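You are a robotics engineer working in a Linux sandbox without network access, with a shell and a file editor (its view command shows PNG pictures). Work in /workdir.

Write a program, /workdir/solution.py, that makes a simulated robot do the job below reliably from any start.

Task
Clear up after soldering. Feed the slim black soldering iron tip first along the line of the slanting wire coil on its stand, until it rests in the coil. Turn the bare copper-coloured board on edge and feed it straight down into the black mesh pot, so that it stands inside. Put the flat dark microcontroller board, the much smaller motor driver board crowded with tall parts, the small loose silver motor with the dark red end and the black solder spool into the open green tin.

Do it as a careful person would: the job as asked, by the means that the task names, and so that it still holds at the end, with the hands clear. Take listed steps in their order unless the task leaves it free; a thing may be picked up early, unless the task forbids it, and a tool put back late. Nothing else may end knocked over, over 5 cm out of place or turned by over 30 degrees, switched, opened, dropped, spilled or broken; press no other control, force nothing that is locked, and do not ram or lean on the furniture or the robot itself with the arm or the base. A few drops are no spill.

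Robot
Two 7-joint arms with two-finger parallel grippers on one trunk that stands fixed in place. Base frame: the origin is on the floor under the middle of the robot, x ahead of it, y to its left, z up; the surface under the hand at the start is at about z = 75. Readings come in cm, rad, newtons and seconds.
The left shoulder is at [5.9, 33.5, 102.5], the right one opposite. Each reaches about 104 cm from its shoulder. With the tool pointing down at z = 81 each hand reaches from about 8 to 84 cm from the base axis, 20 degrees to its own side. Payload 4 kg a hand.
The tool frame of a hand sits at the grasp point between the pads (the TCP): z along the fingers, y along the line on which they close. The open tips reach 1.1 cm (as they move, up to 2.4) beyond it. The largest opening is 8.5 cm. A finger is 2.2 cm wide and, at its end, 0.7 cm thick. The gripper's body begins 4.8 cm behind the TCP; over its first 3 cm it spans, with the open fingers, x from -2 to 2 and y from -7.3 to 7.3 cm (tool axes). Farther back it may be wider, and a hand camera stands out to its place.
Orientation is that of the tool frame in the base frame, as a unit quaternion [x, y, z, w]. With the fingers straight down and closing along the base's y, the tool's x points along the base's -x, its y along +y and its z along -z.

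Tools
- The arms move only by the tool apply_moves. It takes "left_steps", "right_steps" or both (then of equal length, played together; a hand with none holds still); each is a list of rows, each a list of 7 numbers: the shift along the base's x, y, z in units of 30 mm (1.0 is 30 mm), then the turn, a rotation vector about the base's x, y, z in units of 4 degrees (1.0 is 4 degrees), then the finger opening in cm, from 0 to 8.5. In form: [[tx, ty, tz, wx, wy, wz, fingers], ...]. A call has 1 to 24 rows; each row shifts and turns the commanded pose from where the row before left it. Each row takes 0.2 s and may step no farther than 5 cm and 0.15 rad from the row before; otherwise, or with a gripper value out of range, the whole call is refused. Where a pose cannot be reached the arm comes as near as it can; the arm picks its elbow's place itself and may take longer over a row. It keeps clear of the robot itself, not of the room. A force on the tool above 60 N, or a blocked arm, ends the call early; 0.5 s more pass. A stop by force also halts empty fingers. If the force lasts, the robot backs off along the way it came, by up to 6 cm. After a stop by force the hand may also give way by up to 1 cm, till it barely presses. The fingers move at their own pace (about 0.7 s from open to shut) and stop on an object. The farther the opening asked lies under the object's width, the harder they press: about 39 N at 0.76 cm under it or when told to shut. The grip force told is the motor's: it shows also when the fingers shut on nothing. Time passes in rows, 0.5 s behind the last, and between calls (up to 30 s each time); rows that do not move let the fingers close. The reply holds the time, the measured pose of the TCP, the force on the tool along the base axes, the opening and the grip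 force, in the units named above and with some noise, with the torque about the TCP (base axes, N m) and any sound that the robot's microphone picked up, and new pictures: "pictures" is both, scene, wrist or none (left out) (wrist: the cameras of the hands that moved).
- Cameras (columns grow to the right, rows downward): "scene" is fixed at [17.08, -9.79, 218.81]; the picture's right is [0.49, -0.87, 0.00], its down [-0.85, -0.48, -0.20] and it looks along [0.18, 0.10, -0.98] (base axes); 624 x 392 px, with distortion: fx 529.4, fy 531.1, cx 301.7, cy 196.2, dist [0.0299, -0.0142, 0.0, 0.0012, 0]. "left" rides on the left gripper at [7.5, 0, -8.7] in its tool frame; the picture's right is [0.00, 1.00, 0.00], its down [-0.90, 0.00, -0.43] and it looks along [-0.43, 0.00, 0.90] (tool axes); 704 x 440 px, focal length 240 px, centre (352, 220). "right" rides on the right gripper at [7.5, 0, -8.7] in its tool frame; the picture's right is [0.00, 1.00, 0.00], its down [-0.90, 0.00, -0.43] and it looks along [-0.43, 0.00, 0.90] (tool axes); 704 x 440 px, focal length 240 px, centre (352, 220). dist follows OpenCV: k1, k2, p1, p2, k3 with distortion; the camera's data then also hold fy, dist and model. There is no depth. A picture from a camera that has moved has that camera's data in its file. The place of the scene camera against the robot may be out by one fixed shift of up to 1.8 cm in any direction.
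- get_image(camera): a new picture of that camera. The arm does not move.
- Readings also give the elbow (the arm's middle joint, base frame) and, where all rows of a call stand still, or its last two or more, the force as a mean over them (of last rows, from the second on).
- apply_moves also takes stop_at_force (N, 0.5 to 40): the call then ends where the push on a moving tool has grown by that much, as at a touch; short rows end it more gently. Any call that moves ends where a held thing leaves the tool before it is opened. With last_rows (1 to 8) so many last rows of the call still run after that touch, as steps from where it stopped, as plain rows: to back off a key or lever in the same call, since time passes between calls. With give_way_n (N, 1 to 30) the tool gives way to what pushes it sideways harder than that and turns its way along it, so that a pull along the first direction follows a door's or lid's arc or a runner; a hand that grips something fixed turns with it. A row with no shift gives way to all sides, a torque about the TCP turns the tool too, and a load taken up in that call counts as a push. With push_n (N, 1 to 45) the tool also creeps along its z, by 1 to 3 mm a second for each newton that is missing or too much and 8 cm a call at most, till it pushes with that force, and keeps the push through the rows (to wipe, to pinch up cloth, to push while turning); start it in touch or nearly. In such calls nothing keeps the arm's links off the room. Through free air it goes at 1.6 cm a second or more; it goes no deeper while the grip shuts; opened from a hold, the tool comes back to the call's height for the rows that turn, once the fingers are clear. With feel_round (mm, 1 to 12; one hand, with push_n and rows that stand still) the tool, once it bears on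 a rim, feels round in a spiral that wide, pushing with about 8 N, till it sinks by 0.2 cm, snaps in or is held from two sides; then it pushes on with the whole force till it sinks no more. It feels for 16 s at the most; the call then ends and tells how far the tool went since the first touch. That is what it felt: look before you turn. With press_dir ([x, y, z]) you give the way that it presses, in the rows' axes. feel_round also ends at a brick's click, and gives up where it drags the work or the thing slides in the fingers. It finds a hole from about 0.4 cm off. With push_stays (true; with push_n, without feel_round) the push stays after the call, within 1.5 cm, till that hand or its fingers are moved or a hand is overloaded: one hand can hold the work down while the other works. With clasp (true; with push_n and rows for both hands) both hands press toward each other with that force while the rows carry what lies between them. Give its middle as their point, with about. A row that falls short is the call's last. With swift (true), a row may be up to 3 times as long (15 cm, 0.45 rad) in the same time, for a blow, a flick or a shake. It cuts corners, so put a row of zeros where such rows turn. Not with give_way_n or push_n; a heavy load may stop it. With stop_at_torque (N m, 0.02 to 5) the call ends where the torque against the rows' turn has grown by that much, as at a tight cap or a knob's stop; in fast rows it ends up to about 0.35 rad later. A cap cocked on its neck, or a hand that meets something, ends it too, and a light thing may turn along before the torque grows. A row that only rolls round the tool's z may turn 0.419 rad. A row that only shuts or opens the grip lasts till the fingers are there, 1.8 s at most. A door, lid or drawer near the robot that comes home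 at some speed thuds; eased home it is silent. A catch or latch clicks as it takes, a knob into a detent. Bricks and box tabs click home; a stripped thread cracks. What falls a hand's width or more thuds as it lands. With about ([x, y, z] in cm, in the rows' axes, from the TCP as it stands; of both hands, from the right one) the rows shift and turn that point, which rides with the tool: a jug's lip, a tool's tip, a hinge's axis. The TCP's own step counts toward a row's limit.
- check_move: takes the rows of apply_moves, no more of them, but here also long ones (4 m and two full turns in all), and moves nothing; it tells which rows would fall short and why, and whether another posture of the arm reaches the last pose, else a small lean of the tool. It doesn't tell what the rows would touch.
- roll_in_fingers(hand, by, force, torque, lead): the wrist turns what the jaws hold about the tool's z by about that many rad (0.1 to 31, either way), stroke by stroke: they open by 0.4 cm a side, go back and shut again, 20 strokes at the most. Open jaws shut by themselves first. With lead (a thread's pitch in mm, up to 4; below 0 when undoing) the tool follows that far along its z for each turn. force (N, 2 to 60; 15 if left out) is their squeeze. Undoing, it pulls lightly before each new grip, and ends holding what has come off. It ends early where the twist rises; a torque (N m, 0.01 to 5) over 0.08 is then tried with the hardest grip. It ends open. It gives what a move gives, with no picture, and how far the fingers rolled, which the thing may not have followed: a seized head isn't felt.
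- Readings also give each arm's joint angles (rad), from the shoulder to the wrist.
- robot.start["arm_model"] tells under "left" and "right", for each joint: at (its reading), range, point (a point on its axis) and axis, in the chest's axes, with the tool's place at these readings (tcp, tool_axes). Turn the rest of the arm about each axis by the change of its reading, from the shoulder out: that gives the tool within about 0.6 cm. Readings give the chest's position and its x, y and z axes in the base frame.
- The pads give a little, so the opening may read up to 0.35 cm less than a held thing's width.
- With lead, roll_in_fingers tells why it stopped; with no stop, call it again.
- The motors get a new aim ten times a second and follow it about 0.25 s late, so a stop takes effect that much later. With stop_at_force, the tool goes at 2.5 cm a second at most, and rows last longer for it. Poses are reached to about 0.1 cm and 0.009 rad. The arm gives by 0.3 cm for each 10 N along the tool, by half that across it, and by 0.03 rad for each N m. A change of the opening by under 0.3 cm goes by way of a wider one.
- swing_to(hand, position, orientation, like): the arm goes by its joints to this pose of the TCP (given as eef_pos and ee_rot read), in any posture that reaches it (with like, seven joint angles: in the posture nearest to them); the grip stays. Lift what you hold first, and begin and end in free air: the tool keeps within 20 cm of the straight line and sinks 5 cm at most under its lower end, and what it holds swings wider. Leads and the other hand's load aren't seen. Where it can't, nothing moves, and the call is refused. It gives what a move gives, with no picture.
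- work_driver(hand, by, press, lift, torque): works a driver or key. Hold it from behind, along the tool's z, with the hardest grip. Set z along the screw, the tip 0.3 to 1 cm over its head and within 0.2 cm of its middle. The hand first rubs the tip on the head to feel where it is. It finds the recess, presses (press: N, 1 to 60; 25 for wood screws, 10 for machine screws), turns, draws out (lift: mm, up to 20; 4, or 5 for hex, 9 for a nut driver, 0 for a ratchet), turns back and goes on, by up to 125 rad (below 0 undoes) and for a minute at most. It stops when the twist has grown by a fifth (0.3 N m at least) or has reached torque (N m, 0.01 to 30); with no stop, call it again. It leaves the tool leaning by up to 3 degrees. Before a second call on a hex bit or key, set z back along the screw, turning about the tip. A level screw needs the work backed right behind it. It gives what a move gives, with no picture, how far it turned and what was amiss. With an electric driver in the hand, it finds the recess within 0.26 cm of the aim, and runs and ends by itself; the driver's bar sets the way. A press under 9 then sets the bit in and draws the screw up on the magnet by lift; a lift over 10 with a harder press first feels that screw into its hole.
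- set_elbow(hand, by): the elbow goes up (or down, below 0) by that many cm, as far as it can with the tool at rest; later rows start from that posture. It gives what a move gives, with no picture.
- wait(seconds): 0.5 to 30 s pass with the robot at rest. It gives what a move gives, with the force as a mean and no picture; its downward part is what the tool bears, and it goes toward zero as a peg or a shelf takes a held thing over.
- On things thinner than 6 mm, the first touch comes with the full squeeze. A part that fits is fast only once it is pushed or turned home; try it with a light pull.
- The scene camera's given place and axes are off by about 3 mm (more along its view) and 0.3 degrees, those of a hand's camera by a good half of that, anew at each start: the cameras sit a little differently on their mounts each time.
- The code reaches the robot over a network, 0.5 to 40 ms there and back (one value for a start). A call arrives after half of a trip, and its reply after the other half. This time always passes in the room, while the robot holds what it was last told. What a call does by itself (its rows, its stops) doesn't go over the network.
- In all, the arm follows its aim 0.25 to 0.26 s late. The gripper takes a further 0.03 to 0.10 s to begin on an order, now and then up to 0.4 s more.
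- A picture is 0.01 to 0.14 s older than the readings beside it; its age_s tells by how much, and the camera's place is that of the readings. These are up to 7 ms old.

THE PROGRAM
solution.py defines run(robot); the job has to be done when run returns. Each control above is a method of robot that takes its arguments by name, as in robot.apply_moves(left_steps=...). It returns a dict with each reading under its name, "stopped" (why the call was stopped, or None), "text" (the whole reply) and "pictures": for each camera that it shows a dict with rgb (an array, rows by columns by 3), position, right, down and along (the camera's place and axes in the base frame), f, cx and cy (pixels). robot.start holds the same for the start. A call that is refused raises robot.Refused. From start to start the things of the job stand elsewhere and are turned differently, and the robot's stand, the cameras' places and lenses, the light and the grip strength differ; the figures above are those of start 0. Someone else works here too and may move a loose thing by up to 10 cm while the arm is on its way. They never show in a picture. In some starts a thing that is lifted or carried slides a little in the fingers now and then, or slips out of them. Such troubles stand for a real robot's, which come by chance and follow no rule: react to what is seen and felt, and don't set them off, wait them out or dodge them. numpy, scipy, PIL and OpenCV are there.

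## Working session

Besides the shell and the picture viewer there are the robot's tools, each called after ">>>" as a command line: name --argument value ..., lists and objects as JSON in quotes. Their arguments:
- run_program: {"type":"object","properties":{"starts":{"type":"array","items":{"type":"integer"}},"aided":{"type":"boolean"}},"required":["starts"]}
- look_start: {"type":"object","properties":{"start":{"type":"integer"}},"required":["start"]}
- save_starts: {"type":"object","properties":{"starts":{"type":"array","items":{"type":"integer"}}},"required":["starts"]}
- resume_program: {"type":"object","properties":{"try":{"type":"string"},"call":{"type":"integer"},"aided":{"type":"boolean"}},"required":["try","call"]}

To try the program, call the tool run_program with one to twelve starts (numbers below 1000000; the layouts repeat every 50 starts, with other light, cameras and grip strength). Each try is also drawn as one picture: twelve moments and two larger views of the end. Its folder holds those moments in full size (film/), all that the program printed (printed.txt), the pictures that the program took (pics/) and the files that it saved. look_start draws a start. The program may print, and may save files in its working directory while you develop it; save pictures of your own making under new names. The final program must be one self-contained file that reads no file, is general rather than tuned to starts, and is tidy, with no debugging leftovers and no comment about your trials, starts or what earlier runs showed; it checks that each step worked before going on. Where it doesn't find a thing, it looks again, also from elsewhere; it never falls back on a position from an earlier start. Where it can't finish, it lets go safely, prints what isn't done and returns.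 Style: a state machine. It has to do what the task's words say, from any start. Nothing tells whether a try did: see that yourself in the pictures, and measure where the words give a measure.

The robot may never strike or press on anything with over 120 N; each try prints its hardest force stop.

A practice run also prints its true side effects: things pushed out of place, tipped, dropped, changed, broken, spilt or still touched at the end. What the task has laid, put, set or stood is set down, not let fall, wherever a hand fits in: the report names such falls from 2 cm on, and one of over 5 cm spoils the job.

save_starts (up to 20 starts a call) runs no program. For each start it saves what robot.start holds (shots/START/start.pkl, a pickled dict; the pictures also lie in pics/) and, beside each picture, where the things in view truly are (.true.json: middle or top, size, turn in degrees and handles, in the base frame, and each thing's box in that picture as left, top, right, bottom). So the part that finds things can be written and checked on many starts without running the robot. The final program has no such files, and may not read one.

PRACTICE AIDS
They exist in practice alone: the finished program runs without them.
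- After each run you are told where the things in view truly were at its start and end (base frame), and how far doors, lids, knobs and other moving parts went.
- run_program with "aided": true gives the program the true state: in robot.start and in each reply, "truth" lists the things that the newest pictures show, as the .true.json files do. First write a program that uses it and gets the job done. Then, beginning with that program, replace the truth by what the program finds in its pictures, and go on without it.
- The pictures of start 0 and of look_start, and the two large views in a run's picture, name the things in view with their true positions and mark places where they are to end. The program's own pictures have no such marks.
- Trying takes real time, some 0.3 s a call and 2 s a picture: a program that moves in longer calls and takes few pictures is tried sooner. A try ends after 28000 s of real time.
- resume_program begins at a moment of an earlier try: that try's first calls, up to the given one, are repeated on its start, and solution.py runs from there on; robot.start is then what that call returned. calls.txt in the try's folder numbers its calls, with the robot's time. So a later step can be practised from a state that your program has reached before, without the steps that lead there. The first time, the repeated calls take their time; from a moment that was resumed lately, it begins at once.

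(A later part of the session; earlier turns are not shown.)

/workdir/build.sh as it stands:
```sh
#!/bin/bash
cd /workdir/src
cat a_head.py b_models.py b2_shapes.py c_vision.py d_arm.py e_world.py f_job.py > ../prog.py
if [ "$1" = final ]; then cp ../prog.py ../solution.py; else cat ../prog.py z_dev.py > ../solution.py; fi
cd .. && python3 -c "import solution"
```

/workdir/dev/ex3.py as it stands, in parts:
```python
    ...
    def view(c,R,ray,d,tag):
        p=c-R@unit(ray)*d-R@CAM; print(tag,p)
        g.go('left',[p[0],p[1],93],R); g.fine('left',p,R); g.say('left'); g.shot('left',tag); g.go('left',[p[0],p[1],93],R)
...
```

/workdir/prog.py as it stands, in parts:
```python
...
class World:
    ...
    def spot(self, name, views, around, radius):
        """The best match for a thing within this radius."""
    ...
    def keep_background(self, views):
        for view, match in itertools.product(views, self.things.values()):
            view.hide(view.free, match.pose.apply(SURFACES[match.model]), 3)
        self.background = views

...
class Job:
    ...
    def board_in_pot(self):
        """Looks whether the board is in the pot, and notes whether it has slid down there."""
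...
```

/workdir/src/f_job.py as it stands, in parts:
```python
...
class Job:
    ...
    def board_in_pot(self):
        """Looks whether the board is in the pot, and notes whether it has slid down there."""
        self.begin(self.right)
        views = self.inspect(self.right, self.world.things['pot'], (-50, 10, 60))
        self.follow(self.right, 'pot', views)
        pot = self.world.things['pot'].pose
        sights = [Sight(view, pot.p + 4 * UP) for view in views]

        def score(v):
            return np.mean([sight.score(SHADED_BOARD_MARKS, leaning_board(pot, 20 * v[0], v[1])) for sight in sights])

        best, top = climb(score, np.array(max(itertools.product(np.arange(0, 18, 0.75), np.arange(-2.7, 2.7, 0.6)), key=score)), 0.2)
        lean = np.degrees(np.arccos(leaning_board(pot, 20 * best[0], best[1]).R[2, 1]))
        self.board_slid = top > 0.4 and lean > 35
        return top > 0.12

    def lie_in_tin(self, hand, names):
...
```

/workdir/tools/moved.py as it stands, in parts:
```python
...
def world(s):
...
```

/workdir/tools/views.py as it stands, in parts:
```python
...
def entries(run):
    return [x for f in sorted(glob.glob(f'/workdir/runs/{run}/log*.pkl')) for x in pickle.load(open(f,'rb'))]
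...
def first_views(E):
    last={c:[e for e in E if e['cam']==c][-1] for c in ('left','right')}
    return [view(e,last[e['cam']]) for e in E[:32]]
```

```bash
cd /workdir; cat > /tmp/e3.py <<'E'
from tools.ed import *
sub('f_job.py',"""        self.board_slid = top > 0.4 and lean > 35
        return top > 0.12
""","""        beside = self.world.spot('board', views, pot.p, 10)                 # from there it would show through the mesh
        inside = top > 0.12 and not (beside and beside.sure)
        self.board_slid = inside and top > 0.4 and lean > 35
        return inside
""")
E
python3 -c "exec(open('/tmp/e3.py').read())" && ./build.sh; sed -n '/take_iron/,/take_board/p' runs/054_start457/log.txt | cut -c1-160 | head -60; echo;  sed -n '/take_iron/,/aim_iron/p' runs/054_start460/log.txt | cut -c1-160 | head -24
```

```text
[106] take_iron iron/iron t=118.9 cpu=22
   [115] spot r2.5 v3 stand#3 0.87 seen 0.99 [66.99 -7.94 75.  ] -90 err [-0.01  0.06] 0.0
   [118] spot r2.5 v1 iron#4 0.76 seen 0.97 [48.65 -8.71 75.  ] 0 err [-0.15  0.09] 0.1
   [121] spot r2.5 v1 iron#4 0.73 seen 0.96 [48.69 -8.7  75.  ] 0 err [-0.11  0.1 ] 0.0
   [130] fingers left -0.10 w1.17 g41.3 F[-0.3, -0.4, -0.3] p[47.38 -8.69 77.72] z[ 0.18  0.   -0.98] az-0
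   [131] HELD iron off [ 0.04 -0.03  0.05] 0.0 w 1.17 z 79.0
[131] aim_iron iron/iron t=146.7 cpu=24
   [136] shift coil [-0.09  0.2 ] 0.67
[136] feed_iron iron/iron t=157.5 cpu=24
   TRUTH iron stand [67.1, -7.9, 78.2] -> [67.0, -7.2, 78.2] -91.0 0
   [138] 164.7 left stopped in row 20 (left hand): the force on the tool changed p[66.99, -10.58, 85.81] F[-0.6, -0.7, 0.2] w1.17
   [139] 167.6 left stopped in row 12 (left hand): the force on the tool changed p[66.93, -9.77, 85.92] F[-0.2, 0.6, 0.1] w1.17
   TRUTH iron stand [67.0, -7.0, 78.2] -> [66.9, -8.0, 78.2] -92.0 0
   TRUTH iron stand [66.9, -8.0, 78.2] -> [67.1, -7.2, 78.2] -93.0 0
   [142] 177.5 left stopped in row 22 (left hand): the force on the tool changed p[67.04, -10.28, 85.51] F[0.8, -0.8, -0.2] w1.17
   [143] 180.2 left stopped in row 10 (left hand): the force on the tool changed p[67.09, -9.57, 85.6] F[0.4, -0.2, 0.3] w1.17
   TRUTH iron stand [67.1, -7.2, 78.2] -> [67.0, -7.9, 78.2] -96.0 0
   TRUTH iron stand [67.0, -7.9, 78.2] -> [66.8, -7.2, 78.2] -95.0 0
   [146] 190.3 left stopped in row 21 (left hand): the force on the tool changed p[66.77, -10.58, 85.76] F[0.7, -0.4, 0.1] w1.17
   [147] 193.5 left stopped in row 13 (left hand): the force on the tool changed p[66.68, -9.55, 85.67] F[0.1, -0.8, 1.0] w1.17
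   TRUTH iron stand [66.8, -7.2, 78.2] -> [66.8, -7.9, 78.2] -93.0 0
   TRUTH iron stand [66.8, -7.9, 78.2] -> [67.1, -7.2, 78.2] -92.0 0
   [150] 204.2 left stopped in row 23 (left hand): the force on the tool changed p[67.01, -10.29, 85.48] F[0.0, 0.9, 1.4] w1.17
   [151] 207.0 left stopped in row 11 (left hand): the force on the tool changed p[66.89, -9.71, 85.68] F[-0.4, 0.0, 0.0] w1.17
   TRUTH iron stand [66.9, -7.3, 78.2] -> [66.9, -8.0, 78.2] -93.0 0
iron: the iron does not go into the coil
[155] recover iron/iron t=217.4 cpu=24
   [159] 227.7 left stopped in row 17 (left hand): the force on the tool changed p[50.95, -4.69, 77.72] F[-0.1, -0.5, 1.3] w1.17
   [160] fingers left 2.37 w2.34 g0.1 F[0.8, -0.5, 0.2] p[50.94 -4.69 77.72] z[ 0.15  0.08 -0.98] az30
[161] find_lost iron/iron t=231.8 cpu=24
   [174] spot r3 v2 iron#4 0.55 seen 0.98 [52.01 -4.08 75.  ] 31 err [-0.09 -0.08] 1.4
[174] take_iron iron/iron t=243.9 cpu=26
   [183] spot r2.5 v3 stand#3 0.86 seen 0.99 [66.85 -7.9  75.  ] -93 err [-0.05  0.1 ] -0.0
   [186] spot r2.5 v1 iron#4 0.65 seen 0.97 [52.02 -4.12 75.  ] 31 err [-0.08 -0.12] 1.0
   [189] spot r2.5 v1 iron#4 0.71 seen 0.96 [51.94 -4.   75.  ] 30 err [-0.16  0.  ] 0.3
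   [195] fingers left -0.10 w1.17 g42.5 F[0.8, -0.6, 0.4] p[50.78 -4.64 77.63] z[ 0.16  0.09 -0.98] az30
   [196] HELD iron off [ 0.23 -0.02  0.09] 0.0 w 1.17 z 79.1
[196] aim_iron iron/iron t=268.7 cpu=28
   [201] shift coil [-0.04  0.2 ] 0.69
[201] feed_iron iron/iron t=277.2 cpu=28
   TRUTH iron stand [66.9, -7.8, 78.2] -> [66.9, -7.0, 78.2] -94.0 0
   [203] 285.3 left stopped in row 24 (left hand): the force on the tool changed p[66.66, -10.24, 85.51] F[-0.2, 0.4, 0.3] w1.17
   [205] 291.9 left stopped in row 4 (left hand): the force on the tool changed  p[66.69, -8.01, 83.57] F[-0.6, 0.1, 1.1] w1.17
[205] leave_iron iron/iron t=291.9 cpu=28
   [206] fingers left 2.37 w2.44 g0.0 F[0.2, 0.1, 0.9] p[66.71 -8.1  83.51] z[-0.03 -0.68 -0.73] az87
   [210] spot r12 v1 stand#3 0.75 seen 0.97 [66.69 -6.97 75.  ] -93 err [-0.11  0.03] 0.1
   [210] shift handle [ 0.02 -0.02] 0.86
[210] take_board board/board t=300.9 cpu=28

[142] take_iron iron/iron t=177.4 cpu=24
   [151] spot r2.5 v3 stand#3 0.85 seen 0.99 [62.   -7.93 75.  ] -90 err [0.   0.07] -0.1
   [154] spot r2.5 v1 iron#4 0.65 seen 0.97 [43.82 -7.99 75.  ] -1 err [-0.08  0.11] -0.4
   [161] spot r2.5 v2 iron#4 0.68 seen 0.98 [43.81 -8.02 75.  ] -1 err [-0.09  0.08] -0.4
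   [164] spot r2.5 v1 iron#4 0.57 seen 0.97 [43.78 -8.1  75.  ] -1 err [-0.12 -0.  ] -0.0
   [167] spot r2.5 v1 iron#4 0.62 seen 0.97 [43.75 -8.01 75.  ] -1 err [-0.15  0.09] -0.4
   [172] fingers left -0.10 w1.15 g38.8 F[0.2, 0.7, 0.7] p[42.44 -8.02 77.6 ] z[ 0.18 -0.   -0.98] az-1
   [173] HELD iron off [0.11 0.01 0.09] 0.0 w 1.11 z 79.0
[173] aim_iron iron/iron t=208.6 cpu=27
```

```bash
cd /workdir; sed -n '/mount left/,/take_iron/p' runs/054_start460/log.txt | cut -c1-160 | head -24; cat src/b2_shapes.py
```

```text
   mount left [-0.14 -0.13  0.18] [ 0.09  0.2  -0.01]
[100] move_aside iron/iron t=120.3 cpu=22
   [105] spot r2.5 v1 iron#4 0.61 seen 0.95 [43.73 -8.85 75.  ] 3 err [-0.07 -0.05] 2.7
   [108] spot r2.5 v1 iron#4 0.57 seen 0.92 [43.7 -8.8 75. ] 2 err [-0.1 -0. ] 1.7
   [113] fingers right -0.10 w0.0 g28.6 F[-0.1, -0.5, 2.2] p[ 42.87 -10.28  78.08] z[-0.01  0.5  -0.86] az2
   TRUTH cordless soldering iron [43.8, -8.6, 75.6] -> [43.9, -8.1, 75.6] -91.0 90
   [114] fingers right 2.80 w2.78 g0.1 F[-0.3, 0.8, 2.6] p[ 42.87 -10.18  77.94] z[-0.01  0.5  -0.86] az2
iron: the fingers missed the iron
[114] recover iron/iron t=142.0 cpu=24
[115] move_aside iron/controller t=143.9 cpu=24
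   [120] spot r2.5 v1 controller#5 0.54 seen 0.97 [43.04 -3.69 75.  ] -96 err [0.14 0.01] -0.1
   [123] spot r2.5 v1 controller#5 0.45 seen 0.96 [42.9  -3.55 75.  ] -95 err [-0.    0.15] 0.7
   [129] fingers left 5.60 w6.88 g38.6 F[-0.2, -0.5, 1.3] p[42.88 -3.54 76.84] z[ 0. -0. -1.] az-95
   [130] HELD controller off [ 0.2  -0.05 -0.17] 1.4 w 6.88 z 79.0
   [137] 172.2 left stopped in row 9 (left hand): the force on the tool changed  p[53.9, -2.05, 76.85] F[-0.7, -0.3, 0.4] w6.88
   [138] fingers left 7.48 w7.53 g0.0 F[-0.4, -0.4, 0.0] p[53.9  -2.05 76.84] z[-0. -0. -1.] az-90
   [142] spot r2.5 v1 controller#5 0.60 seen 0.97 [53.87 -2.16 75.  ] -90 err [-0.13  0.04] 0.0
[142] take_iron iron/iron t=177.4 cpu=24

# ---------------------------------------------------------------- shapes and grasps

CAMERA = Pose(np.array([7.5, 0.0, -8.7]), turn([0, 1, 0], -25.5) @ turn(UP, 90))     # in its tool frame
TIN_FLOOR = POT_FLOOR = BENCH + 0.4
POT_RIM, POT_RADIUS = BENCH + 9.8, 3.72
RIM_PITCH = -45                                 # of a hand that holds the upright pot
SHOULDER = np.array([3.5, 0.0, 0.6])            # where the iron's handle ends, in its frame


def tip_reach(opening):
    """How far the finger tips stand out beyond the TCP."""
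    return np.sqrt(5.75 ** 2 - (opening / 2 - 0.55) ** 2) - 3.3


@functools.lru_cache(maxsize=256)
def gripper_boxes(opening):
    """Boxes (x0, y0, z0, x1, y1, z1) round the hand, in the tool frame and mirrored in y."""
    pad, tip = opening / 2, tip_reach(opening)
    levels = np.linspace(tip - 4.8, -6.5, 4)
    widths = np.linspace(pad + 3.1, 6.3 + 0.12 * opening, 4)
    return np.array([
        (-1.1, pad, tip - 0.7, 1.1, pad + 0.7, tip),
        (-1.1, pad, tip - 3.0, 1.1, pad + 1.3, tip - 0.7),
        (-1.1, pad, tip - 3.7, 1.1, pad + 1.9, tip - 3.0),
        (-1.8, pad, tip - 4.2, 1.8, pad + 2.3, tip - 3.7),
        (-1.9, pad, tip - 4.8, 1.9, pad + 2.7, tip - 4.2),
        *((-2.0, pad * (1 - k / 3), levels[k], 2.0, widths[k], levels[k - 1]) for k in range(1, 4)),
        (-2.0, 0.0, -9.0, 2.0, widths[-1], -6.5),
        (-3.8, 0.0, -14.0, 3.8, 3.8, -7.8),
        (3.8, 0.0, -11.4, 9.8, 1.9, -8.2),
        (-5.6, 0.0, -11.6, -3.8, 1.8, -8.2),
        (3.5, 0.0, -16.5, 8.0, 4.5, -14.0),
        (-4.7, 0.0, -37.0, 4.7, 4.7, -14.0)])


def corners(box):
    return np.array(list(itertools.product(*np.reshape(box, (2, 3)).T)))


def bounds(model):
    x, y, z = model.size
    return np.array([-x / 2, -y / 2, 0, x / 2, y / 2, z])


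def box_distance(points, boxes):
    """Distance of each point from the nearest of the boxes."""
    squares = 0
    for axis, values in enumerate(np.ascontiguousarray(points.T)):
        squares = squares + np.maximum(np.maximum(boxes[:, [axis]] - values, values - boxes[:, [axis + 3]]), 0) ** 2
    return np.sqrt(squares.min(axis=0))


def edge_points(boxes, spacing):
    """Points on the edges of some of the hand's boxes, on both sides."""
    points = np.vstack([segment(a, b, spacing) for box in boxes
                        for a, b in itertools.combinations(corners(box), 2) if np.sum(a != b) == 1])
    return np.vstack([points, points * (1, -1, 1)])


def finger_points(opening):
    """Points on the fingers and the front of the gripper, in the tool frame."""
    return edge_points(gripper_boxes(opening)[:9], 0.4)


def surface(model):
    """Points on a thing's walls and top, in its own frame."""
    x, y, z = np.array(model.size) * (0.5, 0.5, 1)
    if model.name == 'stand':
        across = np.array([np.cross([0, 1, 0], COIL_AXIS), [0, 1, 0]])
        coil = [COIL_SEAT + s * COIL_AXIS + circle(0.85, 0.6) @ across for s in np.linspace(-0.5, COIL_LENGTH, 10)]
        plate = np.vstack([segment((*a, 0.3), (*b, 0.3), 0.5) for a, b in outline(x, y)])
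        return np.vstack([plate, *coil])
    if model.name == 'propeller':
        hub = [np.column_stack([circle(1.6, 0.5), np.full(20, h)]) for h in np.arange(15.5, z)]
        return np.vstack([*hub, *(segment((-x, side * y / 2, 22.3), (x, side * y / 2, 22.3), 0.5) for side in (1, -1))])
    loops = []
    scales = {'tin': (1, 0.965), 'pot': (1,)}.get(model.name, (1, 0.6, 0.2))
    for scale in scales:
        loop = circle(x, 0.5) if model.round else np.vstack([segment(a, b, 0.45) for a, b in outline(x, y)])
        heights = np.arange(z, 0, -0.9) if scale > 0.9 else [z]
        loops += [np.column_stack([loop * scale, np.full(len(loop), h)]) for h in heights]
    return np.vstack(loops)


@dataclass(frozen=True)
class Grasp:
    tool: Pose                                  # in the thing's frame
    width: float
    opening: float
    cost: float
    slack: float = 0.5                          # by how much the width may turn out otherwise
    press: float = 0.0                          # how far the hand goes on once the fingers touch the bench
    makeshift: bool = False                     # whether it only serves to move the thing to a handier place


def grasps(azimuths, width, point, lowest, pitches, rolls=(0,), spare=(1.8, 0.9), cost=0.0, slack=0.5):
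    """Grasps round a point of a thing that leave the fingers `lowest` above the surface."""
    for azimuth, pitch, roll, extra in itertools.product(azimuths, pitches, rolls, spare):
        R = pointing_down(azimuth, pitch, roll)
        depth = (point[2] - lowest - 1.1 * abs(R[2, 0]) - (width / 2 + extra / 2 + 0.3) * abs(R[2, 1])) / -R[2, 2]
        tool = Pose(np.array(point) + R[:, 2] * (depth - tip_reach(width)), R)
        lean = abs(pitch - pitches[0]) + max(-pitch - 12, 0) + 1.5 * abs(roll)
        yield Grasp(tool, width, min(width + extra, 8.5), cost + lean / 25 + 0.6 * (spare[0] - extra), slack)


def edge_grasps(azimuths, width, offsets=(0,), pitches=(-20, 20)):
    """Grasps of the thin board: the hand leans and bears on the bench, so that a corner of each pad bites its edge."""
    for azimuth, offset, pitch in itertools.product(azimuths, offsets, pitches):
        R = pointing_down(azimuth, pitch)
        corner = np.array([-1.1 * np.sign(pitch), 0, tip_reach(width + 0.7)])
        yield Grasp(Pose(offset * heading(azimuth) - R @ corner, R), width, width + 0.7, abs(offset) + abs(pitch) / 10 - 2, press=0.2)


def rim_grasps(azimuths):
    """Pinches of the pot's rim, with the hand leaning so that it can tip the pot far over."""
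    for azimuth, side in itertools.product(azimuths, (1, -1)):
        R = pointing_down(azimuth, RIM_PITCH)
        yield Grasp(Pose((POT_RIM - BENCH) * UP + R @ (0, side * POT_RADIUS, -1.2), R), 0.65, 2.4, 0.0)


def makeshifts(options):
    return (replace(grasp, cost=grasp.cost + 1.5, makeshift=True) for grasp in options)


@functools.cache
def grasps_of(model):
    leans, all_round = (0, 12, -12, 24, -24, 34, -34), range(0, 360, 15)
    if model.tumbled and model.round:
        width, spare, slack = {'driver': (3.2, 3.0, 1.5), 'motor': (2.4, 1.8, 0.5), 'spool': (4.4, 2.4, 1.0)}[model.name]
        return [*grasps(all_round, width, (0, 0, 1.2), 0.25, leans, spare=(spare, spare - 0.9), slack=slack)]
    return [*itertools.chain(*{
        # The iron is taken ahead of its switch.
        'iron': [grasps((0,), 1.2, (-0.9, 0, 0.6), 0.08, (10, 0, 18), spare=(1.6, 0.8)),
                 *(makeshifts(grasps((0, 180), 1.2, (x, 0, 0.6), 0.08, leans, (0, 15, -15, 30, -30), (1.6, 0.8), cost))
                   for x, cost in ((-0.9, 0.0), (1.8, 1.0)))],
        'board': [edge_grasps((90, 270), 5.0),
                  *(makeshifts(edge_grasps(azimuths, width, (0, offset, -offset), (-20, 20, -35, 35)))
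                    for azimuths, width, offset in (((90, 270), 5.0, 2.2), ((0, 180), 6.6, 1.5)))],
        'pot': [rim_grasps(all_round)],
        'controller': [grasps((90, 270), 5.6, (0, 0.3, 0.7), 0.12, leans),
                       grasps((0, 180), 6.9, (0, 0, 0.7), 0.12, leans, spare=(1.4, 0.9), cost=2.0)],
        # From the side it is taken off its middle, where a pad would be caught between two of its stiff wires.
        'driver': [grasps((90, 270), 4.3, (0, 0, 1.3), 0.25, leans),
                   *(grasps((0, 180), 2.3, (x, 0, 1.3), 0.25, leans, (0, 10, -10), cost=0.4) for x in (0.75, -0.75))],
        'motor': [grasps((90, 270), 2.4, (0, 0, 1.2), 0.2, leans),
                  grasps((90, 270), 2.4, (0, 0, 1.2), 0.2, leans, (10, -10, 20, -20), cost=2.0),
                  grasps((0, 180), 3.2, (0, 0.2, 1.2), 0.2, leans, spare=(2.0, 1.2), cost=3.0, slack=0.9)],
        'spool': [grasps(all_round, 4.4, (0, 0, 1.2), 0.25, leans),
                  grasps(all_round, 4.4, (0, 0, 1.8), 1.25, leans[:5], cost=3.0)]}[model.name])]


@dataclass(frozen=True)
class Load:
    """A thing in a hand."""
    model: Model
    pose: Pose                                  # in the tool frame
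    width: float


class Obstacles:
    """Points that the hand has to keep away from, each with a margin of its own."""

    def __init__(self, things, clutter, *more):
        points = [match.pose.apply(SURFACES[match.model]) for match in things]
        self.points = np.vstack([*points, *more, clutter])
        self.margins = np.zeros(len(self.points))
        self.margins[len(self.points) - len(clutter):] = np.where(clutter[:, 2] > BENCH + 12, 2.0, 0.0)

    def room(self, tool, opening, load=None):
        """Free room round the hand and what it holds, up to 3 cm."""
        q = tool.local(self.points)
        near = (abs(q[:, 0] - 1) < 14) & (abs(q[:, 1]) < 11) & (abs(q[:, 2] + 15) < 27)
        q, margins = q[near], self.margins[near]
        distance = box_distance(np.column_stack([q[:, 0], abs(q[:, 1]), q[:, 2]]), gripper_boxes(round(opening, 1)))
        if load:
            distance = np.minimum(distance, solid_distance(load.model, load.pose.local(q)))
        return float(np.min(distance - margins, initial=3.0))

    def gaps(self, frame, grid, levels):
        """For each level and each cell of a grid in this frame, the distance to all that comes up so far."""
        q = frame.local(self.points)
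        cells = np.round((q[:, 1::-1] - grid.origin[::-1]) * grid.per_cm).astype(int)
        inside = np.all((cells >= 0) & (cells < grid.shape), axis=1) & (q[:, 2] < levels[-1] + 4)
        tops = np.full(grid.shape, -9.0, np.float32)
        np.maximum.at(tops, tuple(cells[inside].T), q[inside, 2])
        tops = cv2.morphologyEx(tops, cv2.MORPH_CLOSE, np.ones((int(1.5 * grid.per_cm) | 1,) * 2, np.uint8))
        return np.array([cv2.distanceTransform(np.uint8(tops < z), cv2.DIST_L2, 5) for z in levels]) / grid.per_cm


def solid_distance(model, points):
    """Distance from a thing of points given in its frame."""
    if model.round:
        points = np.column_stack([np.hypot(*points[:, :2].T), np.zeros(len(points)), points[:, 2]])
    return box_distance(points, bounds(model)[None])


def lowest_point(tool, opening, load=None):
    boxes = gripper_boxes(round(opening, 1))
    up = tool.R[2] * (1, -np.sign(tool.R[2, 1]), 1)
    low = tool.p[2] + np.minimum(boxes[:, :3] * up, boxes[:, 3:] * up).sum(axis=1).min()
    return min(low, (tool @ load.pose).apply(corners(bounds(load.model)))[:, 2].min()) if load else low


SURFACES = {model: surface(model) for model in MODELS}
```

```bash
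cd /workdir; cp prog.py dev/prog_055.py; cat > /tmp/x6.py <<'E'
from tools.views import *
for r,n in (('054_start455',180),('054_start455',189),('054_start482',220),('054_start482',339)):
    E=entries(r); j=job(r,n-1); j.world.keep_background(first_views(E)); j.world.background=[]
    first=job(r,112); first.world.keep_background(first_views(E)); j.world.background=first.world.background; j.world.fallen.add('board')
    vs=[view(e) for e in E if e['n']<=n][-3:]
    j.begin=lambda h:None; j.inspect=lambda *a:vs
    print(r,n,j.board_in_pot(),j.board_slid)
E
python3 /tmp/x6.py | cut -c1-150 | head; df -h /workdir | tail -1
```

```text
054_start455 180 False False
054_start455 189 False False
054_start482 220 True True
054_start482 339 True False
/dev/vda        252G   11G   71G  13% /
```

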